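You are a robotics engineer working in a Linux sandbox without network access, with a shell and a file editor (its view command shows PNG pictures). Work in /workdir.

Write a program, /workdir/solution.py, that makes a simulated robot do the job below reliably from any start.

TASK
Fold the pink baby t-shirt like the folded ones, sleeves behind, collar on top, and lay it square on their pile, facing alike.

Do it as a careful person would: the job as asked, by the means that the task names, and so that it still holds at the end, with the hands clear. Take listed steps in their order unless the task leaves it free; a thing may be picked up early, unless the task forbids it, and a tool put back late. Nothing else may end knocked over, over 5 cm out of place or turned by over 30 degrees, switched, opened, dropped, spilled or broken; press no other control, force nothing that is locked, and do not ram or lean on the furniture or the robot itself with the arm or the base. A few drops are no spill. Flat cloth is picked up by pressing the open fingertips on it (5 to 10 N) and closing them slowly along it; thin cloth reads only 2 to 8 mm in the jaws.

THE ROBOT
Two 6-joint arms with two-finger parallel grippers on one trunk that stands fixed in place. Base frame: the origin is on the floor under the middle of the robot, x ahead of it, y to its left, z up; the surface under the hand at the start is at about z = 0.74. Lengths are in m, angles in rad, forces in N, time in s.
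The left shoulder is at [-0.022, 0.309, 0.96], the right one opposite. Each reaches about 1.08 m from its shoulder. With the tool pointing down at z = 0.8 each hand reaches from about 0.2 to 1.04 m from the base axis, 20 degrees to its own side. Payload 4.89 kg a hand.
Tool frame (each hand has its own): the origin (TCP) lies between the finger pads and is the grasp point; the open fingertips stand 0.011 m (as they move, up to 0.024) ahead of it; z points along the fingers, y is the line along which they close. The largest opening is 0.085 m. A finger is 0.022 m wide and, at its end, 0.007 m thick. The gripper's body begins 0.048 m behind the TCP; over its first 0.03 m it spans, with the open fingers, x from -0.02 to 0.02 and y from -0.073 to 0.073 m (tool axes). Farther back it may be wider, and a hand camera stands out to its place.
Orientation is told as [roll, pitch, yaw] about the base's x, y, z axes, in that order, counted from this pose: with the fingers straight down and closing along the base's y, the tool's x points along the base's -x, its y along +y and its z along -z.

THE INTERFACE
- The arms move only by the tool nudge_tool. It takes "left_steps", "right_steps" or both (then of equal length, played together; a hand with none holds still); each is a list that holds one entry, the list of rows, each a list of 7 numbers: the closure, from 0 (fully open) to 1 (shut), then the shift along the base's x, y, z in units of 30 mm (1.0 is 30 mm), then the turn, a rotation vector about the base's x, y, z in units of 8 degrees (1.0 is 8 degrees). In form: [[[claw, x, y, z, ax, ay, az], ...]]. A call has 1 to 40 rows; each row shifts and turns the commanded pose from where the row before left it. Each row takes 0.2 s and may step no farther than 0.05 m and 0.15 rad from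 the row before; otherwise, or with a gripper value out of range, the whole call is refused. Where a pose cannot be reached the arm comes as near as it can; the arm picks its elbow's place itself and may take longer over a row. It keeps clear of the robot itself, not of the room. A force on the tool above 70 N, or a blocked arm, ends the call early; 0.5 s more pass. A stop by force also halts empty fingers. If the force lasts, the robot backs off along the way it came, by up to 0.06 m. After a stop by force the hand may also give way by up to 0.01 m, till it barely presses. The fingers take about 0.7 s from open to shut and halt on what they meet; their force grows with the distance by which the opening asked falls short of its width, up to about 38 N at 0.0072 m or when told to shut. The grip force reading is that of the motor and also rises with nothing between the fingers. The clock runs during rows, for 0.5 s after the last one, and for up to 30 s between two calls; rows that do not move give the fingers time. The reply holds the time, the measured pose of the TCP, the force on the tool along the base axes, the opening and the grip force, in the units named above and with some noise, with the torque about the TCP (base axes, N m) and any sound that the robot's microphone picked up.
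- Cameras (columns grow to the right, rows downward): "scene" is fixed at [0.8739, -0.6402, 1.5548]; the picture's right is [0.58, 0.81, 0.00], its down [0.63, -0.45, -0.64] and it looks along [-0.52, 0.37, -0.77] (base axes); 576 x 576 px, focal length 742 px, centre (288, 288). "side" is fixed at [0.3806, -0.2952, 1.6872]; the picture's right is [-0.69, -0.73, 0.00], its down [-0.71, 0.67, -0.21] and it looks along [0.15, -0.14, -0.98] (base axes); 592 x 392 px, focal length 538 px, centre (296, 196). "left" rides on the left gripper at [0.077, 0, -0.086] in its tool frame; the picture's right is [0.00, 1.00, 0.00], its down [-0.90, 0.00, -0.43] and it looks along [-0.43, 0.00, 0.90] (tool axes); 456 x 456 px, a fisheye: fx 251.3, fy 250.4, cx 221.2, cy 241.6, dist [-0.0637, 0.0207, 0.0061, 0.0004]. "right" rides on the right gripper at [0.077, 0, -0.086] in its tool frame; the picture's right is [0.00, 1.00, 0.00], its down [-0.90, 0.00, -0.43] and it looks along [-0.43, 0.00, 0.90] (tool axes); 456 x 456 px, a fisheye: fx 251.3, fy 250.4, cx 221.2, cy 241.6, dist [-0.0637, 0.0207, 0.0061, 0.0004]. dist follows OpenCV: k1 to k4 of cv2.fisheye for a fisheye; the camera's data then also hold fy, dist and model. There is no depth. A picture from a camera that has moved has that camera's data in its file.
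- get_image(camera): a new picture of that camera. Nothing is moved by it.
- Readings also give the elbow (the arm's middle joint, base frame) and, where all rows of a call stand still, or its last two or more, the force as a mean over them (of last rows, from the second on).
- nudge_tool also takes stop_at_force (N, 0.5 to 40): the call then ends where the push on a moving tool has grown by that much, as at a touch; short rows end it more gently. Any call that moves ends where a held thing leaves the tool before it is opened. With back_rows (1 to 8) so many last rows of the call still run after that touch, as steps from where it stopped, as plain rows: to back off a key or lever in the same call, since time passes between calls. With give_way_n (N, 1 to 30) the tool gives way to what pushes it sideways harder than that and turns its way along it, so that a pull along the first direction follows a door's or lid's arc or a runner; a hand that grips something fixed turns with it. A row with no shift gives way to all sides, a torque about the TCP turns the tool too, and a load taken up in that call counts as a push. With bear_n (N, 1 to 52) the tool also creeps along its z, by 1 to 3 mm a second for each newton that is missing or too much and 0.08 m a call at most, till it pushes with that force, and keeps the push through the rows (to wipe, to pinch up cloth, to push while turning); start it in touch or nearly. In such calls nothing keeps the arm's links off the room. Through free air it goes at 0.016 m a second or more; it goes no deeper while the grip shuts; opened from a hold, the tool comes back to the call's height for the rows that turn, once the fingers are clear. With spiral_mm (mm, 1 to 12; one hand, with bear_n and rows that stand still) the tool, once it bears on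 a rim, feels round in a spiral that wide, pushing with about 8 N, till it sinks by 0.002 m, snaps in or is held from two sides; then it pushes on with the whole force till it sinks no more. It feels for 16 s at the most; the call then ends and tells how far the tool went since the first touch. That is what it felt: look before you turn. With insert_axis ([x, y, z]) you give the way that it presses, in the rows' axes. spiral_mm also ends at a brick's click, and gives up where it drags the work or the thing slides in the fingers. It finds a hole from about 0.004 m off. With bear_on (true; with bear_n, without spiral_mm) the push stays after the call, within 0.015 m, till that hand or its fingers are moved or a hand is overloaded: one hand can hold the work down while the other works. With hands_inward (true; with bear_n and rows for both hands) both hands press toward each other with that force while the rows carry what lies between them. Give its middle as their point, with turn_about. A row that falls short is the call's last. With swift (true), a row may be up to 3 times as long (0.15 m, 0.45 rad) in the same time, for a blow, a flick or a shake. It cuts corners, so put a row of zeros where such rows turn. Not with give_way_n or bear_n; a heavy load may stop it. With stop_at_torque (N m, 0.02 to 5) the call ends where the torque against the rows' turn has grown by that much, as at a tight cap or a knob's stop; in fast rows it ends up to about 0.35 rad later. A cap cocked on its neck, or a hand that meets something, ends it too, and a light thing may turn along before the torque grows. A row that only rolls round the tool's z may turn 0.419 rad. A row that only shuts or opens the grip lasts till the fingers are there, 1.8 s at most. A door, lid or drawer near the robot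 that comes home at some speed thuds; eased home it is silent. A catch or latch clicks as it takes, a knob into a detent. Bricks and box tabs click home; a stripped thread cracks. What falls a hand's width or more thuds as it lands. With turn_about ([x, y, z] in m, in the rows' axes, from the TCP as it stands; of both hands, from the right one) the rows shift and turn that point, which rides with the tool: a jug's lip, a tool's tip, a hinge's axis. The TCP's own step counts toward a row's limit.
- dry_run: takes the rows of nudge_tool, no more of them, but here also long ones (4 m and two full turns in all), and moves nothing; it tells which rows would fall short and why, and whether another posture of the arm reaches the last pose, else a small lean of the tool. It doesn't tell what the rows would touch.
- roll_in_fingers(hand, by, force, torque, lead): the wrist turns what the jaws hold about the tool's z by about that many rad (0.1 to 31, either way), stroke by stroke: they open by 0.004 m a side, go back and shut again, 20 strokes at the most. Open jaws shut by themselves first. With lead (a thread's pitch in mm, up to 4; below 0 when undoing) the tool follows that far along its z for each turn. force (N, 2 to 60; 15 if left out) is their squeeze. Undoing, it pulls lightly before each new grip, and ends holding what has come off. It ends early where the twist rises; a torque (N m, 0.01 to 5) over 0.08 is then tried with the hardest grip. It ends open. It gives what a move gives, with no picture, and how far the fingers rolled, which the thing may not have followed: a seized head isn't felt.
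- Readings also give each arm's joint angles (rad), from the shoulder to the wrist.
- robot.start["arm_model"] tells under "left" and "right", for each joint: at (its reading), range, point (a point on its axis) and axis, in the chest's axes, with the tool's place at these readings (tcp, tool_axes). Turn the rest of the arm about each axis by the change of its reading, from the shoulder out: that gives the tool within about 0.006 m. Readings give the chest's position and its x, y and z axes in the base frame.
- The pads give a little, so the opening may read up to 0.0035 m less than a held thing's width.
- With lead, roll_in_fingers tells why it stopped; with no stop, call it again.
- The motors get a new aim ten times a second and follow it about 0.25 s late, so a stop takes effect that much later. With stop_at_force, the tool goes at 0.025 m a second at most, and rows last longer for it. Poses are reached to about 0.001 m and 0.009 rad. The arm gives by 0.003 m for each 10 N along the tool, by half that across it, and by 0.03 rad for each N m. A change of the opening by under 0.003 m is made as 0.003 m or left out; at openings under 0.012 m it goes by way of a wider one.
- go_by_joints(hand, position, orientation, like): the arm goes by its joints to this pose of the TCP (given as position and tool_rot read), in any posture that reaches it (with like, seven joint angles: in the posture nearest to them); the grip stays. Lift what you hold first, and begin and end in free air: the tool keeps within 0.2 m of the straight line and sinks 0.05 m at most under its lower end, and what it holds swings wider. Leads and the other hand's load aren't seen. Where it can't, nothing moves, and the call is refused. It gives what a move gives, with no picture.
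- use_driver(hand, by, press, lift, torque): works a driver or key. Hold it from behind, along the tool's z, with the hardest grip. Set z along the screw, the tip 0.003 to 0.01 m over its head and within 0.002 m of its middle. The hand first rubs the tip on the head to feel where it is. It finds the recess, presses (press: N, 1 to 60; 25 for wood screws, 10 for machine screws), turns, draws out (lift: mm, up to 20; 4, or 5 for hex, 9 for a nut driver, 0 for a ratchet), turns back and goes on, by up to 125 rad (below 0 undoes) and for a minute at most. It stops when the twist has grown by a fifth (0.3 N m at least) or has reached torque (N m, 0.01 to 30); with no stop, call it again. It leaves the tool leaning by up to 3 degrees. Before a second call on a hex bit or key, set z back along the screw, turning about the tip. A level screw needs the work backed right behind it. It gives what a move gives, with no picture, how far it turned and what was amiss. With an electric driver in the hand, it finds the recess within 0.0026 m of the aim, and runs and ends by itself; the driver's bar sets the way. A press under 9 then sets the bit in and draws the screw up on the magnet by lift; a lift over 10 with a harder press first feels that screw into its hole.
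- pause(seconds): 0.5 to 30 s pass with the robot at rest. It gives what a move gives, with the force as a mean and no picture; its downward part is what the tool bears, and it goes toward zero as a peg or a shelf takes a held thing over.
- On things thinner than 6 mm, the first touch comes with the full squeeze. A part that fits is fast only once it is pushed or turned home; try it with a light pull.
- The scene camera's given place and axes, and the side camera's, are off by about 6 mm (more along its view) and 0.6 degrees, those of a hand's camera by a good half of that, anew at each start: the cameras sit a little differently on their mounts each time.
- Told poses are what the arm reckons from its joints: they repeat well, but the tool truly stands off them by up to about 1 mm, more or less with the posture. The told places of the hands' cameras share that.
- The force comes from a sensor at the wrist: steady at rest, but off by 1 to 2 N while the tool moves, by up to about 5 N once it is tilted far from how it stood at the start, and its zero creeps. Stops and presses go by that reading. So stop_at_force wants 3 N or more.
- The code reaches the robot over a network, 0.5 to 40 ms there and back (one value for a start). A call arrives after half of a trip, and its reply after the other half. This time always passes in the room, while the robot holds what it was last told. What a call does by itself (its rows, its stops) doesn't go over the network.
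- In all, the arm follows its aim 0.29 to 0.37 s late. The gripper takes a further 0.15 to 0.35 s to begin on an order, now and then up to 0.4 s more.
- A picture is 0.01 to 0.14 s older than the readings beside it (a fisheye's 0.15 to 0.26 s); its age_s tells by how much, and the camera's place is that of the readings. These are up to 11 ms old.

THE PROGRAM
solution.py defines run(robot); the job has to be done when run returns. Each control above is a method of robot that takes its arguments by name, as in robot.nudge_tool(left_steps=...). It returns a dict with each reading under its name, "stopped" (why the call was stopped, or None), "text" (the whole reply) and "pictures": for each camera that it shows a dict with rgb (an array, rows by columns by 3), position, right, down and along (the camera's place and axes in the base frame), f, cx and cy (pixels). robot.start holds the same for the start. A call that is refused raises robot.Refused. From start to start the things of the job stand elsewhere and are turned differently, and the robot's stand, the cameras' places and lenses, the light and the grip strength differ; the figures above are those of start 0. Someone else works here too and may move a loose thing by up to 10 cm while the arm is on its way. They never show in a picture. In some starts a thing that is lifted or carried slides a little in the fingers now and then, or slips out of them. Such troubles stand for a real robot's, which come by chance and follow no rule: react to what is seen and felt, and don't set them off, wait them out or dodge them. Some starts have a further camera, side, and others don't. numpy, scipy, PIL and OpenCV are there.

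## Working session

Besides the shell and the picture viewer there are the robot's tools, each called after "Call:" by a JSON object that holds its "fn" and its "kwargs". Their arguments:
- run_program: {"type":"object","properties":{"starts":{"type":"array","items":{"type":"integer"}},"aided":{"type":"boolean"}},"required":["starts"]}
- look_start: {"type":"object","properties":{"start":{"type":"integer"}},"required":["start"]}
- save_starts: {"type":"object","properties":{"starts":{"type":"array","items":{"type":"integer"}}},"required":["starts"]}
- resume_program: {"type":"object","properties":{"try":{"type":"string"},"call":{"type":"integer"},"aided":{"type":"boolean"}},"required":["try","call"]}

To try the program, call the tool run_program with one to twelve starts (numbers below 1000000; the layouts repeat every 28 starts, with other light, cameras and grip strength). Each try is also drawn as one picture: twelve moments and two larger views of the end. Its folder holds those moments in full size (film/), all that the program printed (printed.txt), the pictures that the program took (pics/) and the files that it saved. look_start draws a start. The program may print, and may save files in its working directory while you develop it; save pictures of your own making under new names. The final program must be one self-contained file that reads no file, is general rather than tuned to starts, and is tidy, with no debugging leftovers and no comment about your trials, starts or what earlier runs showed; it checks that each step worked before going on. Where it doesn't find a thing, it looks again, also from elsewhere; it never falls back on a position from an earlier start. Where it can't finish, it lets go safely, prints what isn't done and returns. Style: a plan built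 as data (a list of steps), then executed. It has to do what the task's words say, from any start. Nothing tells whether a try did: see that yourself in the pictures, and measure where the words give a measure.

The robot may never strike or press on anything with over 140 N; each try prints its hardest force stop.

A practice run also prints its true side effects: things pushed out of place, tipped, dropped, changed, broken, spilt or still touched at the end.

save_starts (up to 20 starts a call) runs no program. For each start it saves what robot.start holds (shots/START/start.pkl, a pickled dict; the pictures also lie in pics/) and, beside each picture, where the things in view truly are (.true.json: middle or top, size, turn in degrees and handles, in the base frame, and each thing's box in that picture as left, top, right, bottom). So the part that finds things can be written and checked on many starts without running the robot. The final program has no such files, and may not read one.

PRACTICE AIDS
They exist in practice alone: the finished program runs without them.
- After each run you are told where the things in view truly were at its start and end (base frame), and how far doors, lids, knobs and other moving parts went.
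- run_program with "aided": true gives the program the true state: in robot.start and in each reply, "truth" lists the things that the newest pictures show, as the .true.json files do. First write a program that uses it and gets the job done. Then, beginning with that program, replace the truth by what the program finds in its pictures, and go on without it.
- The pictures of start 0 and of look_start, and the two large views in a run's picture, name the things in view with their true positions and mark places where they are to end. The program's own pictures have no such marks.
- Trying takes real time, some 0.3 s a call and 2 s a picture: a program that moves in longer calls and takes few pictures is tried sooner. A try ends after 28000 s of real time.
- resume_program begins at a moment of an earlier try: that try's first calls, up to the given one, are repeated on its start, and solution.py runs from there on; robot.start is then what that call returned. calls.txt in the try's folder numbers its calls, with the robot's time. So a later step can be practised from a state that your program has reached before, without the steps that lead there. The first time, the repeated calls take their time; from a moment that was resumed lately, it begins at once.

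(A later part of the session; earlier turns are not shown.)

```bash
cd /workdir; mkdir -p tmp; cat > common.py <<'E'
import pickle,json,numpy as np,cv2
from PIL import Image
def load(s): return pickle.load(open(f'/workdir/shots/{s}/start.pkl','rb'))
def truth(s):
    d=load(s);th={}
    for c in d['pictures']:
        for t in json.load(open(f'/workdir/shots/{s}/pics/000_{c}.true.json'))['things']:
            th[(t['name'],tuple(t['centre']))]=t
    return list(th.values())
def proj(p,P):
    P=np.asarray(P,float)-np.array(p['position'])
    x=P@np.array(p['right']);y=P@np.array(p['down']);z=P@np.array(p['along'])
    if p.get('model')=='fisheye':
        r=np.hypot(x,y)+1e-12;th=np.arctan2(r,z);k=p['dist']
        td=th*(1+k[0]*th**2+k[1]*th**4+k[2]*th**6+k[3]*th**8)
        return np.stack([p['cx']+p['f']*td*x/r,p['cy']+p['fy']*td*y/r],-1),th<1.2
    return np.stack([p['cx']+p['f']*x/z,p['cy']+p.get('fy',p['f'])*y/z],-1),z>0
def ortho(p,x0,x1,y0,y1,z,res):
    xs=np.arange(x1,x0,-res);ys=np.arange(y1,y0,-res)
    X,Y=np.meshgrid(xs,ys,indexing='ij')
    uv,ok=proj(p,np.stack([X,Y,np.full_like(X,z)],-1))
    uv[~ok]=-10
    return cv2.remap(np.ascontiguousarray(p['rgb']),uv[...,0].astype('f4'),uv[...,1].astype('f4'),cv2.INTER_CUBIC)
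def sheet(ims,cols,path,labels=None):
    h=max(i.shape[0] for i in ims);w=max(i.shape[1] for i in ims)
    rows=(len(ims)+cols-1)//cols
    S=np.zeros((rows*h,cols*w,3),'u1')
    for k,i in enumerate(ims):
        i=np.ascontiguousarray(i).copy()
        if i.ndim==2:i=np.dstack([i]*3)
        if labels: cv2.putText(i,str(labels[k]),(4,16),0,0.5,(255,255,0),1)
        S[k//cols*h:k//cols*h+i.shape[0],k%cols*w:k%cols*w+i.shape[1]]=i
    Image.fromarray(S).save(path)
def loadpic(path):
    p=json.load(open(path[:-4]+'.json'));p['rgb']=np.array(Image.open(path).convert('RGB'));return p
E
python3 -c "
from common import *
ims=[]
for s in range(12):
    d=load(s);t=truth(s)[0];c=t['centre']
    o=ortho(d['pictures']['scene'],c[0]-.16,c[0]+.16,c[1]-.16,c[1]+.16,0.76,0.0008)
    for i,q in enumerate(t['own_corners']+[t['neck']]):
        u=int((c[1]+.16-q[1])/.0008);v=int((c[0]+.16-q[0])/.0008)
        cv2.putText(o,'0123N'[i],(u,v),0,.5,(0,0,255),2)
    ims.append(o)
sheet(ims,4,'tmp/a.png',list(range(12)))
sheet([cv2.resize(load(s)['pictures']['left']['rgb'],(300,300),interpolation=cv2.INTER_AREA) for s in range(28)],6,'tmp/b.png',list(range(28)))
for s in range(28):
    d=load(s);print(s,[(k,np.round(p['position'],2).tolist(),p['rgb'].shape[:2],p['f']) for k,p in d['pictures'].items() if k in('scene','side')],d['pictures']['left']['f'])
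"
```

```text
0 [('scene', [0.87, -0.64, 1.55], (576, 576), 741.8), ('side', [0.38, -0.3, 1.69], (392, 592), 538.5)] 251.3
1 [('scene', [1.0, -0.47, 1.48], (576, 576), 724.0), ('side', [0.39, -0.08, 1.6], (392, 592), 538.5)] 251.3
2 [('scene', [0.25, 0.3, 1.52], (576, 576), 791.3), ('side', [0.11, -0.08, 1.98], (392, 592), 538.5)] 251.3
3 [('scene', [0.86, -0.65, 1.4], (576, 576), 774.9), ('side', [0.52, -0.21, 1.62], (392, 592), 538.5)] 251.3
4 [('scene', [0.77, 0.08, 1.48], (576, 576), 786.3), ('side', [0.47, -0.46, 1.62], (392, 592), 538.5)] 251.3
5 [('scene', [0.96, -0.41, 1.52], (576, 576), 557.0), ('side', [0.26, -0.25, 1.65], (392, 592), 538.5)] 251.3
6 [('scene', [0.2, -0.8, 1.35], (576, 576), 787.3), ('side', [0.75, -0.11, 1.64], (392, 592), 538.5)] 251.3
7 [('scene', [1.05, -0.01, 1.53], (576, 576), 585.1), ('side', [0.45, -0.01, 2.01], (392, 592), 538.5)] 251.3
8 [('scene', [0.18, -0.72, 1.34], (576, 576), 744.2), ('side', [0.27, -0.11, 1.63], (392, 592), 538.5)] 251.3
9 [('scene', [1.03, -0.27, 1.51], (576, 576), 543.1), ('side', [0.43, -0.06, 1.71], (392, 592), 526.6)] 251.3
10 [('scene', [0.89, 0.26, 1.37], (576, 576), 791.3), ('side', [0.85, -0.31, 1.63], (392, 592), 538.5)] 251.3
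11 [('scene', [1.04, -0.05, 1.51], (576, 576), 658.5), ('side', [0.44, -0.18, 1.6], (392, 592), 538.5)] 251.3
12 [('scene', [0.95, -0.76, 1.44], (576, 576), 721.1), ('side', [0.68, -0.21, 1.7], (392, 592), 538.5)] 251.3
13 [('scene', [0.78, 0.26, 1.42], (576, 576), 791.3), ('side', [0.61, -0.33, 1.68], (392, 592), 538.5)] 251.3
14 [('scene', [0.74, -0.65, 1.52], (576, 576), 688.8), ('side', [0.5, -0.06, 1.61], (392, 592), 538.5)] 251.3
15 [('scene', [0.88, 0.11, 1.49], (576, 576), 791.3), ('side', [0.78, -0.32, 2.01], (392, 592), 538.5)] 251.3
16 [('scene', [0.95, 0.49, 1.77], (576, 576), 791.3), ('side', [0.84, -0.15, 1.65], (392, 592), 538.5)] 251.3
17 [('scene', [0.86, -0.72, 1.36], (576, 576), 679.8), ('side', [0.38, -0.35, 1.65], (392, 592), 538.5)] 251.3
18 [('scene', [1.08, -0.29, 1.56], (576, 576), 605.3), ('side', [0.69, -0.51, 2.05], (392, 592), 538.5)] 251.3
19 [('scene', [0.78, 0.08, 1.54], (576, 576), 791.3), ('side', [0.89, -0.36, 1.99], (392, 592), 538.5)] 251.3
20 [('scene', [1.1, 0.03, 1.53], (576, 576), 646.4), ('side', [0.75, -0.21, 2.0], (392, 592), 538.5)] 251.3
21 [('scene', [1.08, -0.31, 1.5], (576, 576), 745.8), ('side', [0.71, -0.33, 2.03], (392, 592), 538.5)] 251.3
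22 [('scene', [1.1, 0.25, 1.42], (576, 576), 694.3), ('side', [0.44, -0.03, 1.63], (392, 592), 538.5)] 251.3
23 [('scene', [1.12, 0.73, 1.58], (576, 576), 791.3), ('side', [0.71, 0.02, 1.65], (392, 592), 538.5)] 251.3
24 [('scene', [0.01, -0.62, 1.34], (576, 576), 673.2), ('side', [0.31, 0.14, 1.73], (392, 592), 538.5)] 251.3
25 [('scene', [0.83, -0.86, 1.43], (576, 576), 780.4), ('side', [0.86, -0.1, 1.67], (392, 592), 538.5)] 251.3
26 [('scene', [1.02, -0.49, 1.37], (576, 576), 645.4), ('side', [0.55, -0.0, 1.72], (392, 592), 538.5)] 251.3
27 [('scene', [0.87, -0.04, 1.51], (576, 576), 731.0), ('side', [0.21, -0.33, 1.62], (392, 592), 538.5)] 251.3
```

View /workdir/tmp/a.png

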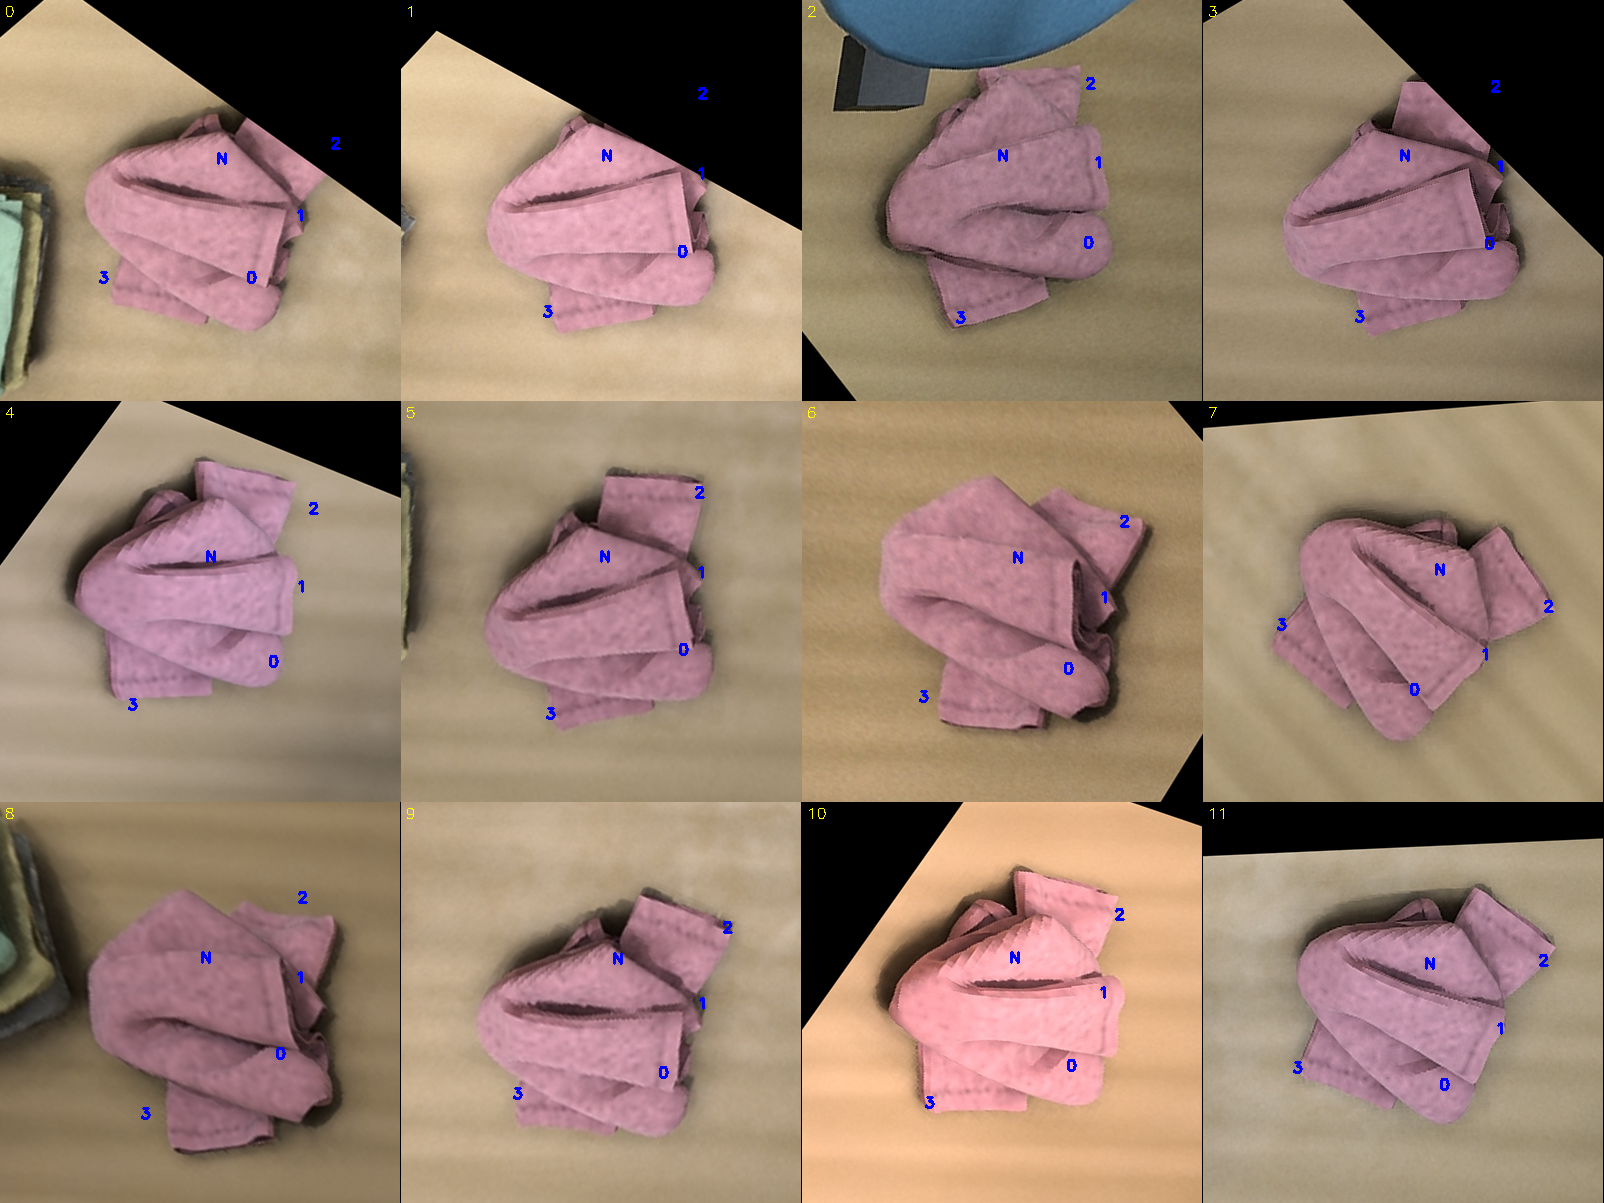

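View /workdir/tmp/b.png

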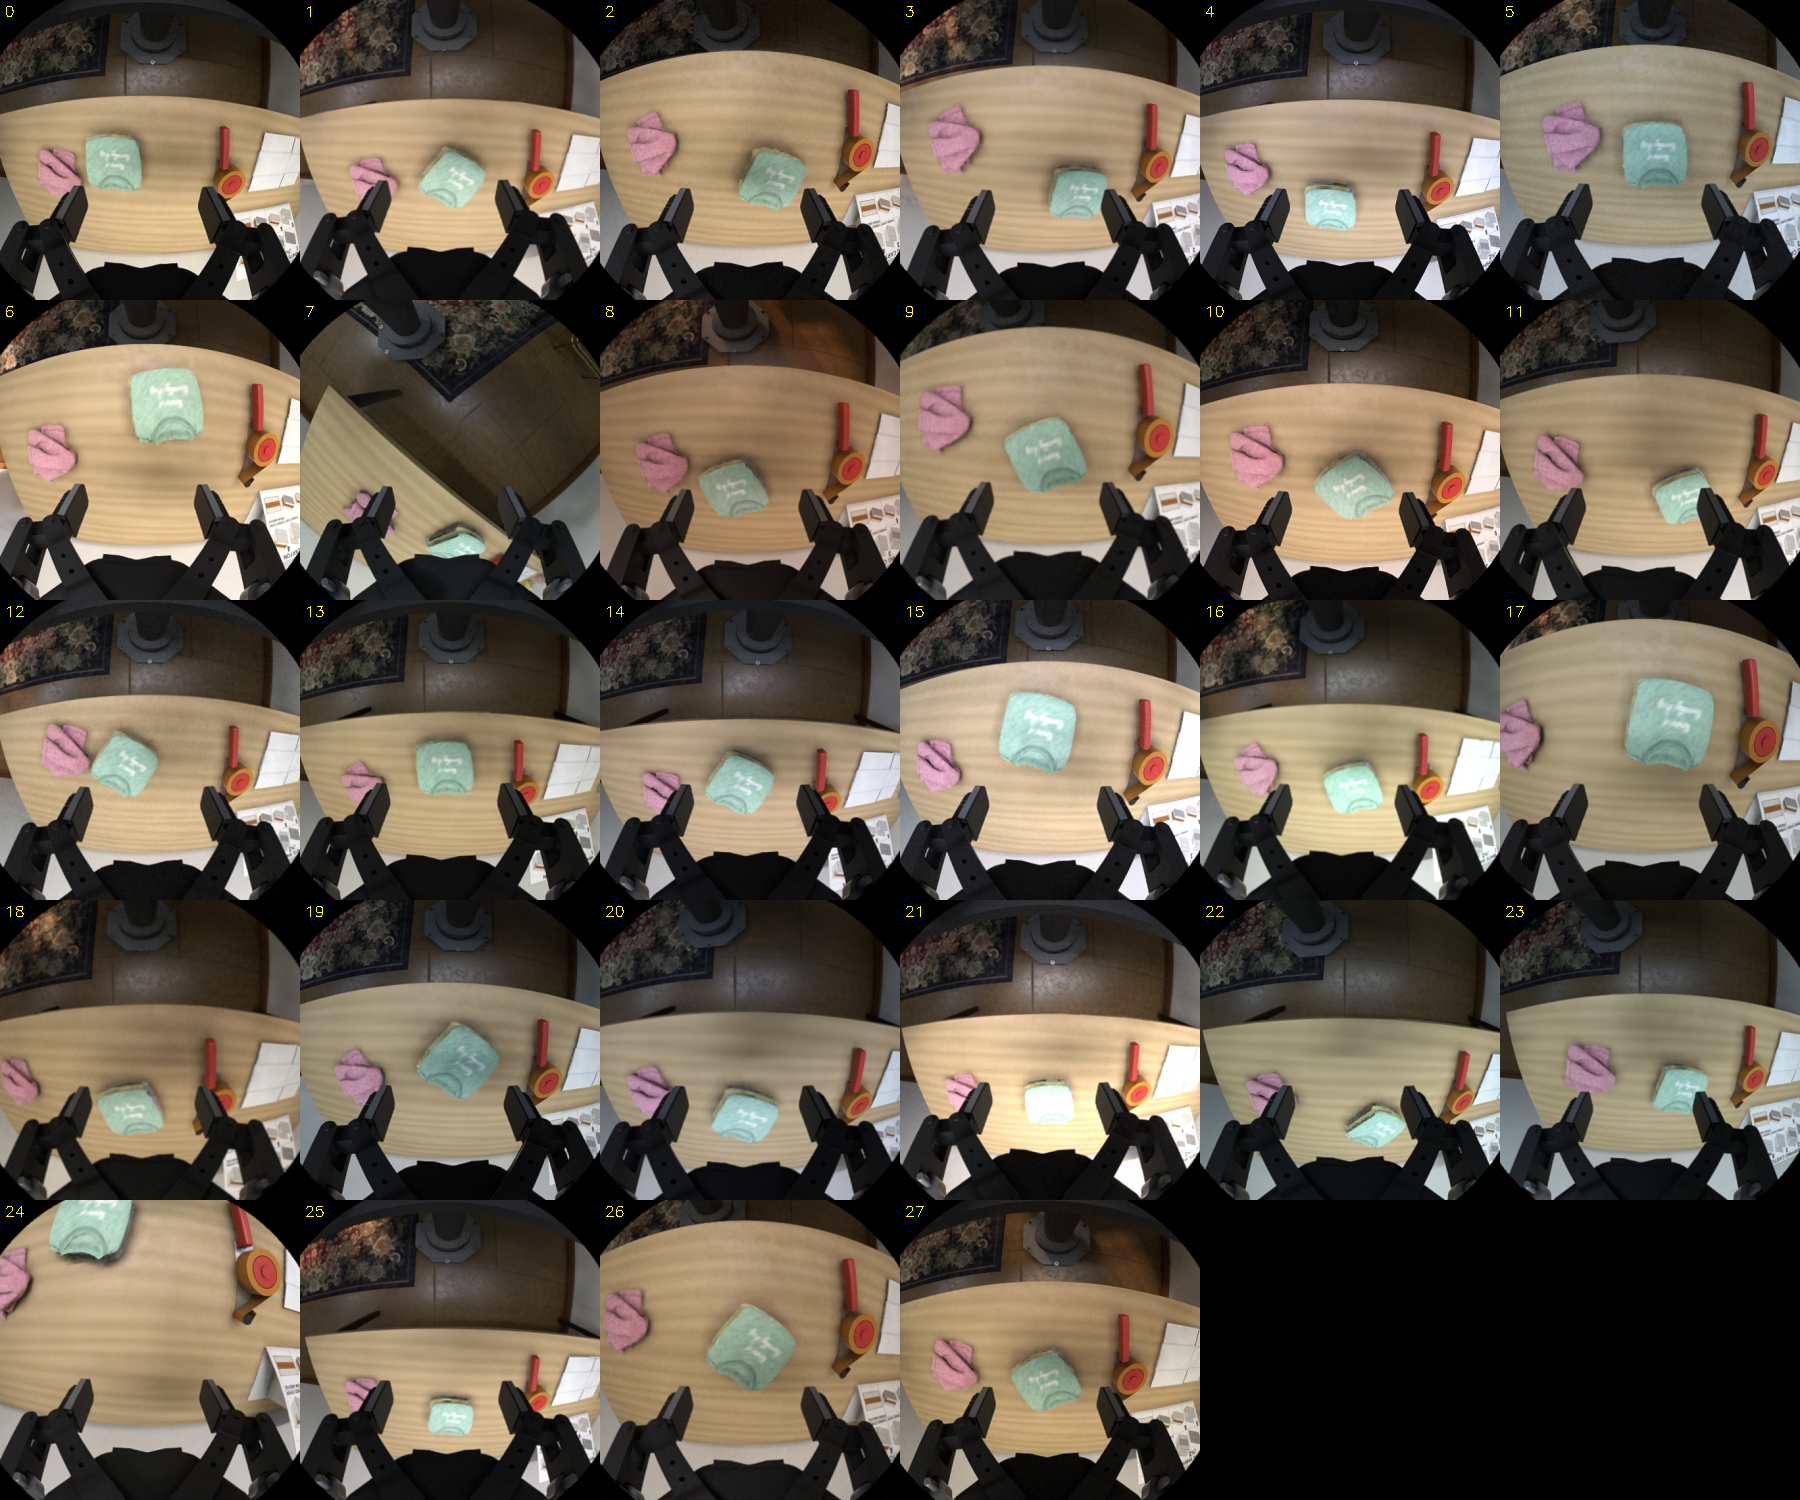

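```bash
cd /workdir; python3 -c "
from common import *
ims=[]
for s in range(28):
    d=load(s)
    a=(0.1,1.4,-0.95,0.85,0.74,0.005)
    o=ortho(d['pictures']['side'],*a)
    for c in ['scene','left','right']:
        q=ortho(d['pictures'][c],*a)
        m=(q.astype(int).sum(2)>o.astype(int).sum(2)+60)
        o[m]=q[m]
    for x in np.arange(.2,1.4,.2): cv2.line(o,(0,int((1.4-x)/.005)),(8,int((1.4-x)/.005)),(255,0,0))
    for y in np.arange(-.8,.85,.2): cv2.line(o,(int((.85-y)/.005),0),(int((.85-y)/.005),8 if abs(y)>.01 else 20),(255,0,0))
    ims.append(o)
sheet(ims,5,'tmp/a.png',list(range(28)))
"
```

```text
(no output)
```

View /workdir/tmp/a.png

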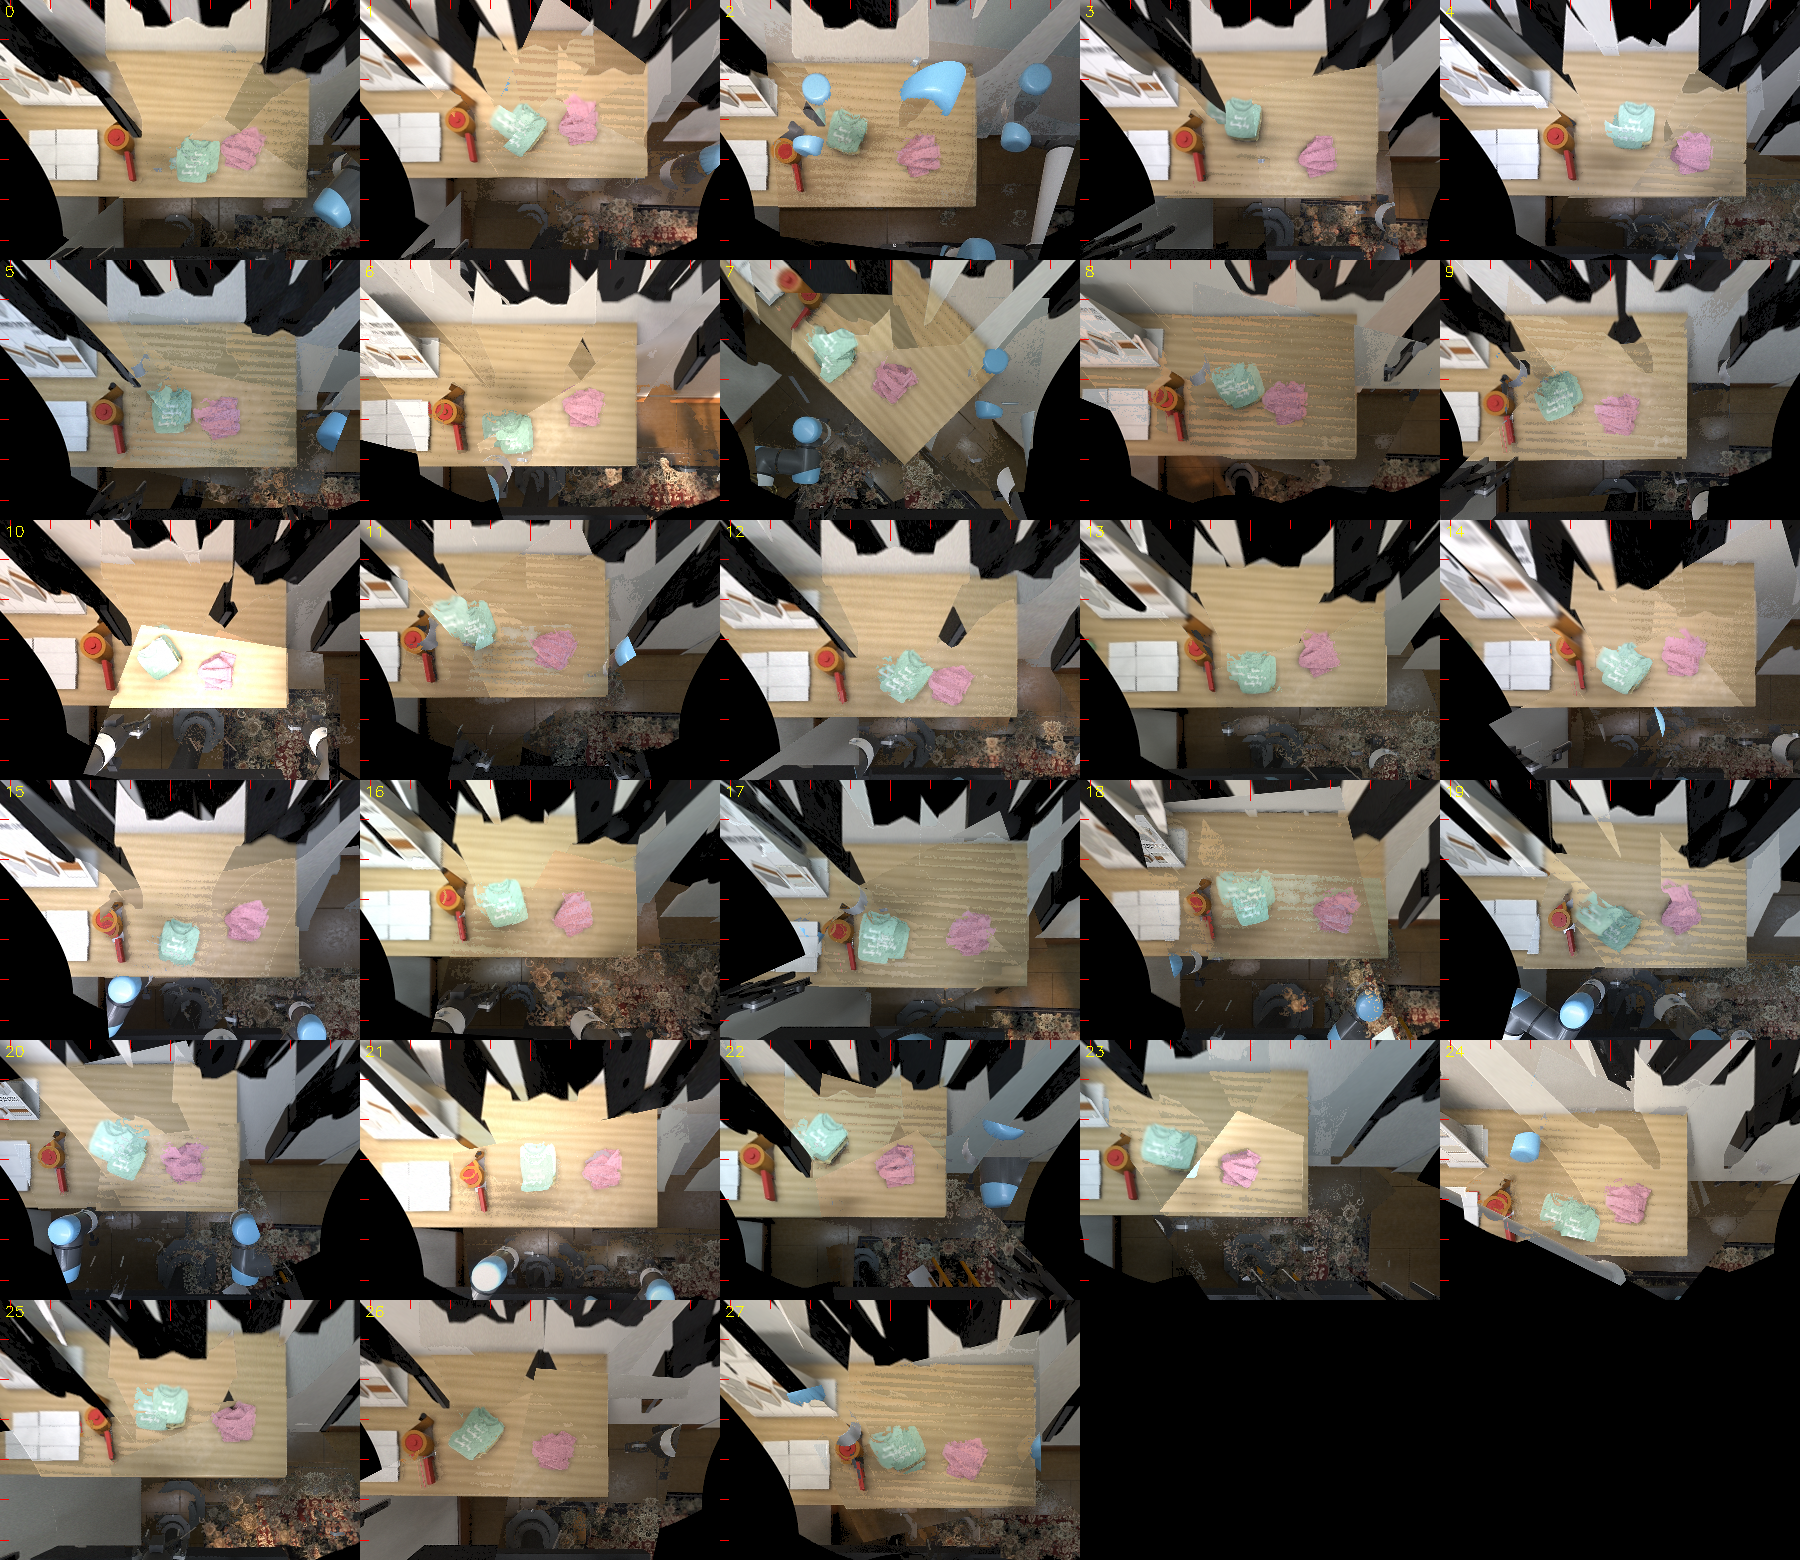

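Call:
{"fn": "look_start", "kwargs": {"start": 7}}

```text
time_s: 0.0
left_position: [0.5085, 0.2356, 1.007]
left_tool_rot: [0.0, 0.0, 0.0]
left_contact_force: [0.0, 0.0, 0.0]
left_ft_torque: [0.0, 0.0, 0.0]
left_opening: 0.0853
left_grip_force: 0.0
left_joint angles: [0.11, -0.003, 0.0, 1.929, 1.925, 1.571, 0.11]
left_elbow: [0.058, 0.413, 1.385]
right_position: [0.7001, -0.294, 1.0056]
right_tool_rot: [0.0, -0.002, 0.0]
right_contact_force: [0.0, 0.0, 0.0]
right_ft_torque: [0.0, 0.0, 0.0]
right_opening: 0.0853
right_grip_force: 0.1
right_joint angles: [-0.012, 0.387, 0.0, 1.457, 1.847, 1.571, -0.012]
right_elbow: [0.2211, -0.415, 1.3529]
chest position: [0.0, 0.0, 0.9599]
chest axes: [[1.0, -0.0002, 0.0], [0.0002, 1.0, 0.0], [0.0, 0.0, 1.0]]
pictures: runs/003_start7/pics/000_scene.png, runs/003_start7/pics/000_right.png, runs/003_start7/pics/000_left.png, runs/003_start7/pics/000_side.png
```

```bash
cd /workdir; cat > lib0.py <<'E'
import numpy as np, time
from scipy.spatial.transform import Rotation as Rot
HANDS=('left','right')
class B:
    def __init__(s,robot):
        s.r=robot; s.last=robot.start; s.claw={h:(0.0 if s.last[h+'_opening']>0.08 else (1.0 if s.last[h+'_opening']<0.015 else 1-s.last[h+'_opening']/0.085)) for h in HANDS}
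        s.truth=s.last.get('truth'); s.t0=time.time()
    def pos(s,h): return np.array(s.last[h+'_position'])
    def rot(s,h): return Rot.from_euler('xyz',s.last[h+'_tool_rot'])
    def note(s,tag):
        L=s.last
        print(f"{tag} t={L['time_s']} wall={time.time()-s.t0:.0f}",*[f"| {h[0]} {L[h+'_position']} {L[h+'_tool_rot']} F{L[h+'_contact_force']} o={L[h+'_opening']} g={L[h+'_grip_force']}" for h in HANDS],L['stopped'])
    def keep(s,r):
        if 'left_position' in r: s.last=r
        if r.get('truth'): s.truth=r['truth']
        return r
    def send(s,rows,tag='',**kw):
        n=len(next(iter(rows.values())))
        for i in range(0,n,40):
            r=s.keep(s.r.nudge_tool(**{h+'_steps':[[[float(v) for v in x] for x in R[i:i+40]]] for h,R in rows.items()},**kw))
            s.note(tag)
            if r['stopped']: print(r['text'][:400]); break
        return r
    def path(s,way,step=0.04,turn=0.13,tag='',wait=0,**kw):
        """way: list of dict hand->(pos,rot|None,claw|None)"""
        hs=[h for h in HANDS if any(h in w for w in way)]
        cur={h:(s.pos(h),s.rot(h),s.claw[h]) for h in hs}; rows={h:[] for h in hs}
        for w in way:
            tg={}
            for h in hs:
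                p,R,c=(list(w.get(h,()))+[None]*3)[:3]
                if R is not None and not isinstance(R,Rot): R=Rot.from_euler('z',R) if np.isscalar(R) else Rot.from_euler('xyz',R)
                tg[h]=(cur[h][0] if p is None else np.array(p,float),cur[h][1] if R is None else R,cur[h][2] if c is None else c)
            n=max(w.get('n',1),*[int(np.ceil(max(np.linalg.norm(tg[h][0]-cur[h][0])/w.get('step',step),(tg[h][1]*cur[h][1].inv()).magnitude()/turn))) for h in hs])
            for h in hs:
                d=(tg[h][0]-cur[h][0])/n/0.03; a=(tg[h][1]*cur[h][1].inv()).as_rotvec()/n/np.radians(8)
                for k in range(n): rows[h].append([cur[h][2]+(tg[h][2]-cur[h][2])*(k+1)/n,*d,*a])
            cur=tg
        for h in hs:
            s.claw[h]=cur[h][2]; rows[h]+=[[cur[h][2],0,0,0,0,0,0]]*wait
        return s.send(rows,tag,**kw)
    def go(s,step=0.04,tag='',n=1,wait=0,kw={},**t): return s.path([dict(t,n=n)],step=step,tag=tag,wait=wait,**kw)
    def pic(s,*cs):
        out=[]
        for c in cs:
            r=s.r.get_image(camera=c)
            if r.get('truth'): s.truth=r['truth']
            out.append(r['pictures'][c])
        return out
    def shirt(s):
        for t in s.truth or []:
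            if t['name'].startswith('pink'): return t
E
cat lib0.py > solution.py; cat >> solution.py <<'E'
def run(robot):
    b=B(robot); t=b.shirt(); print(t)
    c=np.array(t['centre'])
    b.go(left=([0.78,0.24,0.95],[0,0.43,0]),right=([c[0]+0.03,c[1],0.93],[0,0.43,0]))
    print(b.last['text']); print(b.last.keys())
    b.pic('left','right'); b.note('pics')
    oc=np.array(t['own_corners'])
    # sleeve 2
    p=oc[2][:2]+0.025*(c[:2]-oc[2][:2])/np.linalg.norm(c[:2]-oc[2][:2])
    b.go(left=([0.5,0.3,1.0],0.0),right=([*p,0.85],-0.3,0.5))
    b.go(right=([*p,0.78],))
    b.pic('right')
    b.go(right=([*p,0.74],),step=0.005,kw=dict(stop_at_force=4))
    b.go(right=(None,None,1.0),n=8,wait=3,kw=dict(bear_n=7))
    b.pic('right')
    b.go(right=([*p,0.9],),step=0.03)
    b.pic('right','scene','side')
    b.go(right=([*p,1.25],),step=0.03)
    b.pic('right','scene','side','left');print(b.shirt()); b.note('end')
E
```

```text
(no output)
```

Call:
{"fn": "run_program", "kwargs": {"starts": [9], "aided": true}}

```text
start 9: the program ran to its end; ended at 16 s after 18 calls; force stops 0; side effects: baby shirt is still touched; picture: runs/004_start9/film.png
truly, at the start (base frame, m): pink baby t-shirt middle [0.643, -0.044, 0.76], its own corners (two of the hem, then the upper outer ends) [[0.583, -0.09, 0.741], [0.638, -0.121, 0.744], [0.699, -0.141, 0.741], [0.566, 0.027, 0.743]], the middle of its top edge [0.674, -0.053, 0.741], 28% lying open; folded baby t-shirt middle [0.739, 0.24, 0.79], turned -67.0 degrees; folded baby t-shirt middle [0.743, 0.237, 0.77], turned -66.0 degrees; folded baby t-shirt middle [0.746, 0.246, 0.75], turned -68.0 degrees; red tape gun middle [0.639, 0.514, 0.769], turned 10.0 degrees
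truly, at the end (base frame, m): pink baby t-shirt middle [0.676, -0.108, 1.039], its own corners (two of the hem, then the upper outer ends) [[0.68, -0.17, 0.858], [0.731, -0.072, 0.984], [0.704, -0.126, 1.224], [0.668, -0.065, 0.879]], the middle of its top edge [0.629, -0.138, 1.076], 13% lying open; folded baby t-shirt middle [0.739, 0.24, 0.79], turned -67.0 degrees; folded baby t-shirt middle [0.743, 0.237, 0.77], turned -66.0 degrees; folded baby t-shirt middle [0.746, 0.246, 0.75], turned -68.0 degrees; red tape gun middle [0.639, 0.514, 0.769], turned 10.0 degrees
ol's z of", 'chest position', 'chest axes', 'truth', 'pictures'])
pics t=2.5 wall=4 | l [0.7803, 0.2397, 0.9508] [-0.002, 0.424, -0.004] F[-0.1, 0.6, 0.0] o=0.0852 g=0.0 | r [0.6728, -0.0432, 0.9297] [-0.003, 0.43, -0.004] F[0.3, 0.1, -0.5] o=0.0852 g=0.0 None
 t=4.9 wall=6 | l [0.4996, 0.2995, 0.9992] [0.0, 0.0, 0.002] F[0.3, -0.2, -0.1] o=0.0852 g=0.0 | r [0.6866, -0.1197, 0.85] [0.002, -0.004, -0.295] F[-0.2, 0.0, 0.8] o=0.0432 g=0.1 None
 t=6.0 wall=10 | l [0.4999, 0.2991, 0.9991] [0.002, 0.004, 0.0] F[0.6, 0.1, -0.2] o=0.0852 g=0.0 | r [0.6869, -0.1195, 0.7808] [0.002, -0.005, -0.295] F[0.1, -0.6, 0.3] o=0.0432 g=0.0 None
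 t=7.7 wall=22 | l [0.4999, 0.2991, 0.9991] [0.002, 0.004, 0.0] F[0.4, -0.2, -0.2] o=0.0852 g=0.1 | r [0.6871, -0.1193, 0.7661] [0.005, -0.004, -0.295] F[-0.6, -0.1, 2.7] o=0.0432 g=0.1 stopped in row 6 (right hand): the force on the tool changed by as much as was asked; the commanded pose now lies on the row's line, as far along as the tool got
time_s: 7.7
left_position: [0.4999, 0.2991, 0.9991]
left_tool_rot: [0.002, 0.004, 0.0]
left_contact_force: [0.4, -0.2, -0.2]
left_ft_torque: [0.04, 0.07, 0.02]
left_opening: 0.0852
left_grip_force: 0.1
left_joint angles: [-0.028, -0.066, 0.0, 2.009, 1.939, 1.573, -0.028]
left_elbow: [0.032, 0.412, 1.3841]
right_position: [0.6871, -0.1193, 0.7661]
right_tool_rot: [0.005, -0.004, -0.295]
right_conta
 t=11.2 wall=44 | l [0.4998, 0.2991, 0.9991] [0.002, 0.004, 0.0] F[0.4, 0.0, -0.3] o=0.0852 g=0.1 | r [0.6874, -0.1189, 0.7677] [0.005, -0.004, -0.298] F[-0.3, 1.3, 7.2] o=0.0032 g=41.4 None
 t=13.0 wall=56 | l [0.4999, 0.2991, 0.9991] [0.002, 0.004, 0.0] F[0.5, -0.2, -0.2] o=0.0852 g=0.0 | r [0.6858, -0.1197, 0.8963] [0.002, -0.003, -0.299] F[-0.5, -0.2, -0.5] o=0.0032 g=41.9 None
 t=16.2 wall=83 | l [0.5, 0.2991, 0.9991] [0.002, 0.004, 0.0] F[0.5, 0.0, -0.2] o=0.0852 g=0.0 | r [0.6865, -0.1199, 1.2507] [0.002, -0.003, -0.299] F[0.1, -0.6, -0.9] o=0.0032 g=42.0 None
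{'name': 'pink baby t-shirt', 'centre': [0.676, -0.107, 1.039], 'corners': [[0.613, -0.14, 1.031], [0.715, -0.181, 0.916], [0.732, -0.072, 0.984], [0.685, -0.028, 0.892]], 'top_z': 1.246, 'own_corners': [[0.677, -0.17, 0.858], [0.732, -0.072, 0.984], [0.704, -0.126, 1.224], [0.67, -0.065, 0.879]], 'lies_open': 0.13, 'neck': [0.629, -0.136, 1.075]}
end t=16.2 wall=88 | l [0.5, 0.2991, 0.9991] [0.002, 0.004, 0.0] F[0.5, 0.0, -0.2] o=0.0852 g=0.0 | r [0.6865, -0.1199, 1.2507] [0.002, -0.003, -0.299] F[0.1, -0.6, -0.9] o=0.0032 g=42.0 None
```

View /workdir/runs/004_start9/film.png

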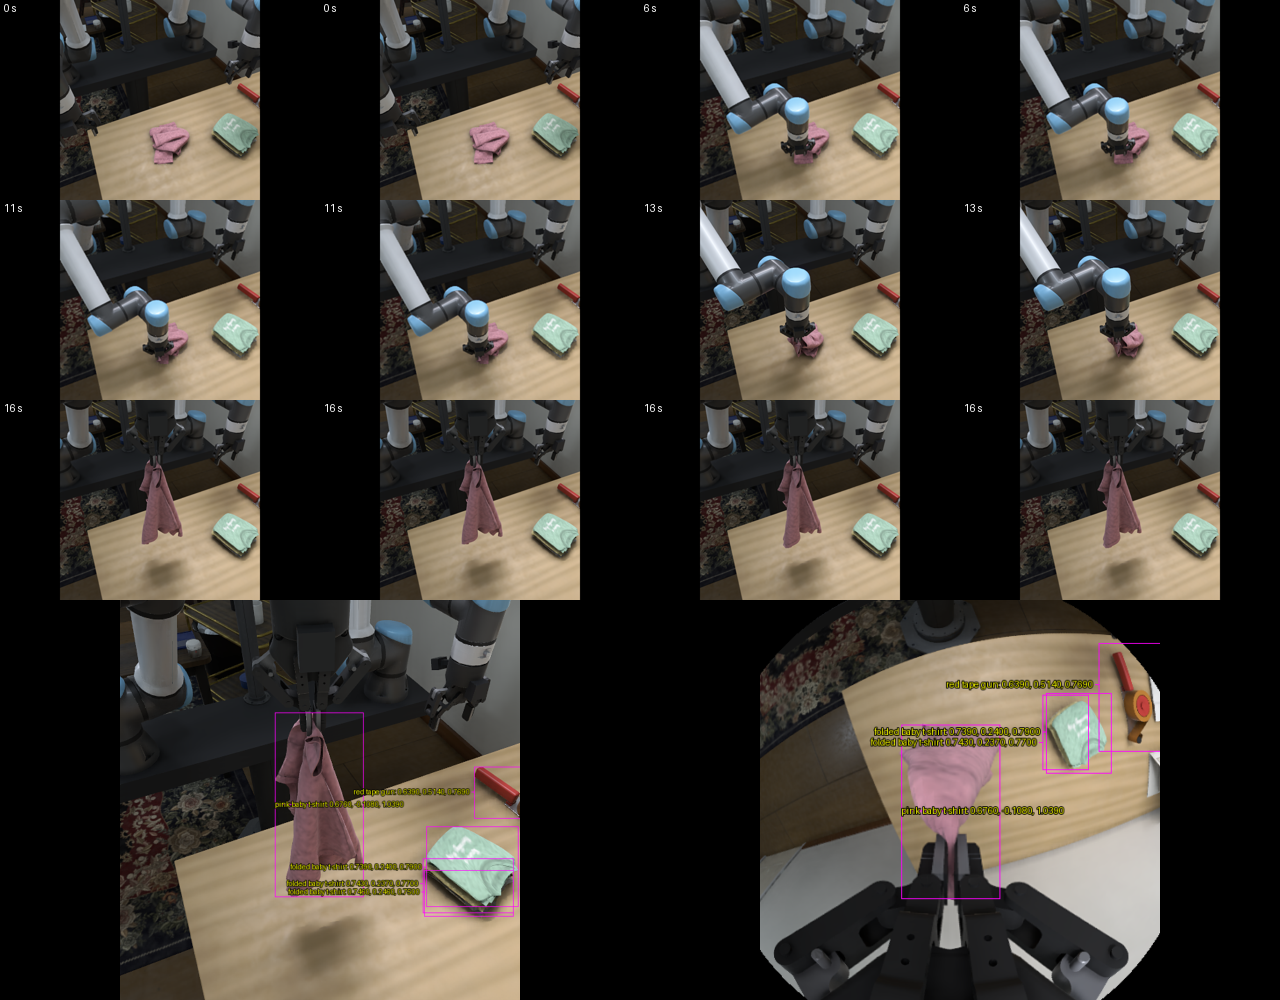

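```bash
cd /workdir; ls -R runs/004_start9; head -50 runs/004_start9/printed.txt; cat runs/004_start9/calls.txt; python3 -c "
from common import *
import glob
f=sorted(glob.glob('runs/004_start9/pics/*.png'))
f=[x for x in f if '/000_' not in x]
sheet([np.array(Image.open(x).convert('RGB')) for x in f],4,'tmp/a.png',[x.split('/')[-1] for x in f])"
```

```text
runs/004_start9:
calls.txt
film
film.png
pics
printed.txt
solution.py

runs/004_start9/film:
00_0s.png
01_0s.png
02_6s.png
03_6s.png
04_11s.png
05_11s.png
06_13s.png
07_13s.png
08_16s.png
09_16s.png
10_16s.png
11_16s.png

runs/004_start9/pics:
000_left.json
000_left.png
000_right.json
000_right.png
000_scene.json
000_scene.png
000_side.json
000_side.png
002_left.json
002_left.png
003_right.json
003_right.png
007_right.json
007_right.png
011_right.json
011_right.png
013_right.json
013_right.png
014_scene.json
014_scene.png
015_side.json
015_side.png
017_right.json
017_right.png
018_scene.json
018_scene.png
019_side.json
019_side.png
020_left.json
020_left.png
{'name': 'pink baby t-shirt', 'centre': [0.643, -0.044, 0.76], 'corners': [[0.552, -0.099, 0.759], [0.709, -0.148, 0.749], [0.715, -0.026, 0.752], [0.555, 0.024, 0.744]], 'top_z': 0.798, 'own_corners': [[0.583, -0.09, 0.741], [0.638, -0.121, 0.744], [0.699, -0.141, 0.741], [0.566, 0.027, 0.743]], 'lies_open': 0.28, 'neck': [0.674, -0.053, 0.741]}
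 t=2.5 wall=2 | l [0.7803, 0.2397, 0.9508] [-0.002, 0.424, -0.004] F[-0.1, 0.6, 0.0] o=0.0852 g=0.0 | r [0.6728, -0.0432, 0.9297] [-0.003, 0.43, -0.004] F[0.3, 0.1, -0.5] o=0.0852 g=0.0 None
time_s: 2.5
left_position: [0.7803, 0.2397, 0.9508]
left_tool_rot: [-0.002, 0.424, -0.004]
left_contact_force: [-0.1, 0.6, 0.0]
left_ft_torque: [-0.08, -0.02, 0.02]
left_opening: 0.0852
left_grip_force: 0.0
left_joint angles: [0.056, 0.948, 0.0, 0.611, 1.136, 1.548, 0.049]
left_elbow: [0.4038, 0.3939, 1.2083]
right_position: [0.6728, -0.0432, 0.9297]
right_tool_rot: [-0.003, 0.43, -0.004]
right_contact_force: [0.3, 0.1, -0.5]
right_ft_torque: [0.02, 0.03, 0.03]
right_opening: 0.0852
right_grip_force: 0.0
right_joint angles: [0.319, 0.838, 0.0, 0.873, 1.3, 1.442, 0.295]
right_elbow: [0.3581, -0.314, 1.2439]
left joints allow a turn about the tool's z of: [2.967, -2.967]
right joints allow a turn about the tool's z of: [2.618, -3.316]
chest position: [0.0001, 0.0001, 0.96]
chest axes: [[1.0, 0.0001, 0.0], [-0.0001, 1.0, 0.0], [0.0, 0.0, 1.0]]
dict_keys(['stopped', 'text', 'time_s', 'left_position', 'left_tool_rot', 'left_contact_force', 'left_ft_torque', 'left_opening', 'left_grip_force', 'left_joint angles', 'left_elbow', 'right_position', 'right_tool_rot', 'right_contact_force', 'right_ft_torque', 'right_opening', 'right_grip_force', 'right_joint angles', 'right_elbow', "left joints allow a turn about the tool's z of", "right joints allow a turn about the tool's z of", 'chest position', 'chest axes', 'truth', 'pictures'])
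pics t=2.5 wall=4 | l [0.7803, 0.2397, 0.9508] [-0.002, 0.424, -0.004] F[-0.1, 0.6, 0.0] o=0.0852 g=0.0 | r [0.6728, -0.0432, 0.9297] [-0.003, 0.43, -0.004] F[0.3, 0.1, -0.5] o=0.0852 g=0.0 None
 t=4.9 wall=6 | l [0.4996, 0.2995, 0.9992] [0.0, 0.0, 0.002] F[0.3, -0.2, -0.1] o=0.0852 g=0.0 | r [0.6866, -0.1197, 0.85] [0.002, -0.004, -0.295] F[-0.2, 0.0, 0.8] o=0.0432 g=0.1 None
 t=6.0 wall=10 | l [0.4999, 0.2991, 0.9991] [0.002, 0.004, 0.0] F[0.6, 0.1, -0.2] o=0.0852 g=0.0 | r [0.6869, -0.1195, 0.7808] [0.002, -0.005, -0.295] F[0.1, -0.6, 0.3] o=0.0432 g=0.0 None
 t=7.7 wall=22 | l [0.4999, 0.2991, 0.9991] [0.002, 0.004, 0.0] F[0.4, -0.2, -0.2] o=0.0852 g=0.1 | r [0.6871, -0.1193, 0.7661] [0.005, -0.004, -0.295] F[-0.6, -0.1, 2.7] o=0.0432 g=0.1 stopped in row 6 (right hand): the force on the tool changed by as much as was asked; the commanded pose now lies on the row's line, as far along as the tool got
time_s: 7.7
left_position: [0.4999, 0.2991, 0.9991]
left_tool_rot: [0.002, 0.004, 0.0]
left_contact_force: [0.4, -0.2, -0.2]
left_ft_torque: [0.04, 0.07, 0.02]
left_opening: 0.0852
left_grip_force: 0.1
left_joint angles: [-0.028, -0.066, 0.0, 2.009, 1.939, 1.573, -0.028]
left_elbow: [0.032, 0.412, 1.3841]
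right_position: [0.6871, -0.1193, 0.7661]
right_tool_rot: [0.005, -0.004, -0.295]
right_conta
 t=11.2 wall=44 | l [0.4998, 0.2991, 0.9991] [0.002, 0.004, 0.0] F[0.4, 0.0, -0.3] o=0.0852 g=0.1 | r [0.6874, -0.1189, 0.7677] [0.005, -0.004, -0.298] F[-0.3, 1.3, 7.2] o=0.0032 g=41.4 None
 t=13.0 wall=56 | l [0.4999, 0.2991, 0.9991] [0.002, 0.004, 0.0] F[0.5, -0.2, -0.2] o=0.0852 g=0.0 | r [0.6858, -0.1197, 0.8963] [0.002, -0.003, -0.299] F[-0.5, -0.2, -0.5] o=0.0032 g=41.9 None
 t=16.2 wall=83 | l [0.5, 0.2991, 0.9991] [0.002, 0.004, 0.0] F[0.5, 0.0, -0.2] o=0.0852 g=0.0 | r [0.6865, -0.1199, 1.2507] [0.002, -0.003, -0.299] F[0.1, -0.6, -0.9] o=0.0032 g=42.0 None
{'name': 'pink baby t-shirt', 'centre': [0.676, -0.107, 1.039], 'corners': [[0.613, -0.14, 1.031], [0.715, -0.181, 0.916], [0.732, -0.072, 0.984], [0.685, -0.028, 0.892]], 'top_z': 1.246, 'own_corners': [[0.677, -0.17, 0.858], [0.732, -0.072, 0.984], [0.704, -0.126, 1.224], [0.67, -0.065, 0.879]], 'lies_open': 0.13, 'neck': [0.629, -0.136, 1.075]}
end t=16.2 wall=88 | l [0.5, 0.2991, 0.9991] [0.002, 0.004, 0.0] F[0.5, 0.0, -0.2] o=0.0852 g=0.0 | r [0.6865, -0.1199, 1.2507] [0.002, -0.003, -0.299] F[0.1, -0.6, -0.9] o=0.0032 g=42.0 None
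1 2.5 s nudge_tool
2 2.5 s get_image
3 2.6 s get_image
4 4.9 s nudge_tool
5 6.0 s nudge_tool
6 6.0 s get_image
7 7.7 s nudge_tool
8 11.2 s nudge_tool
9 11.3 s get_image
10 13.0 s nudge_tool
11 13.0 s get_image
12 13.1 s get_image
13 13.1 s get_image
14 16.2 s nudge_tool
15 16.3 s get_image
16 16.3 s get_image
17 16.3 s get_image
18 16.4 s get_image
```

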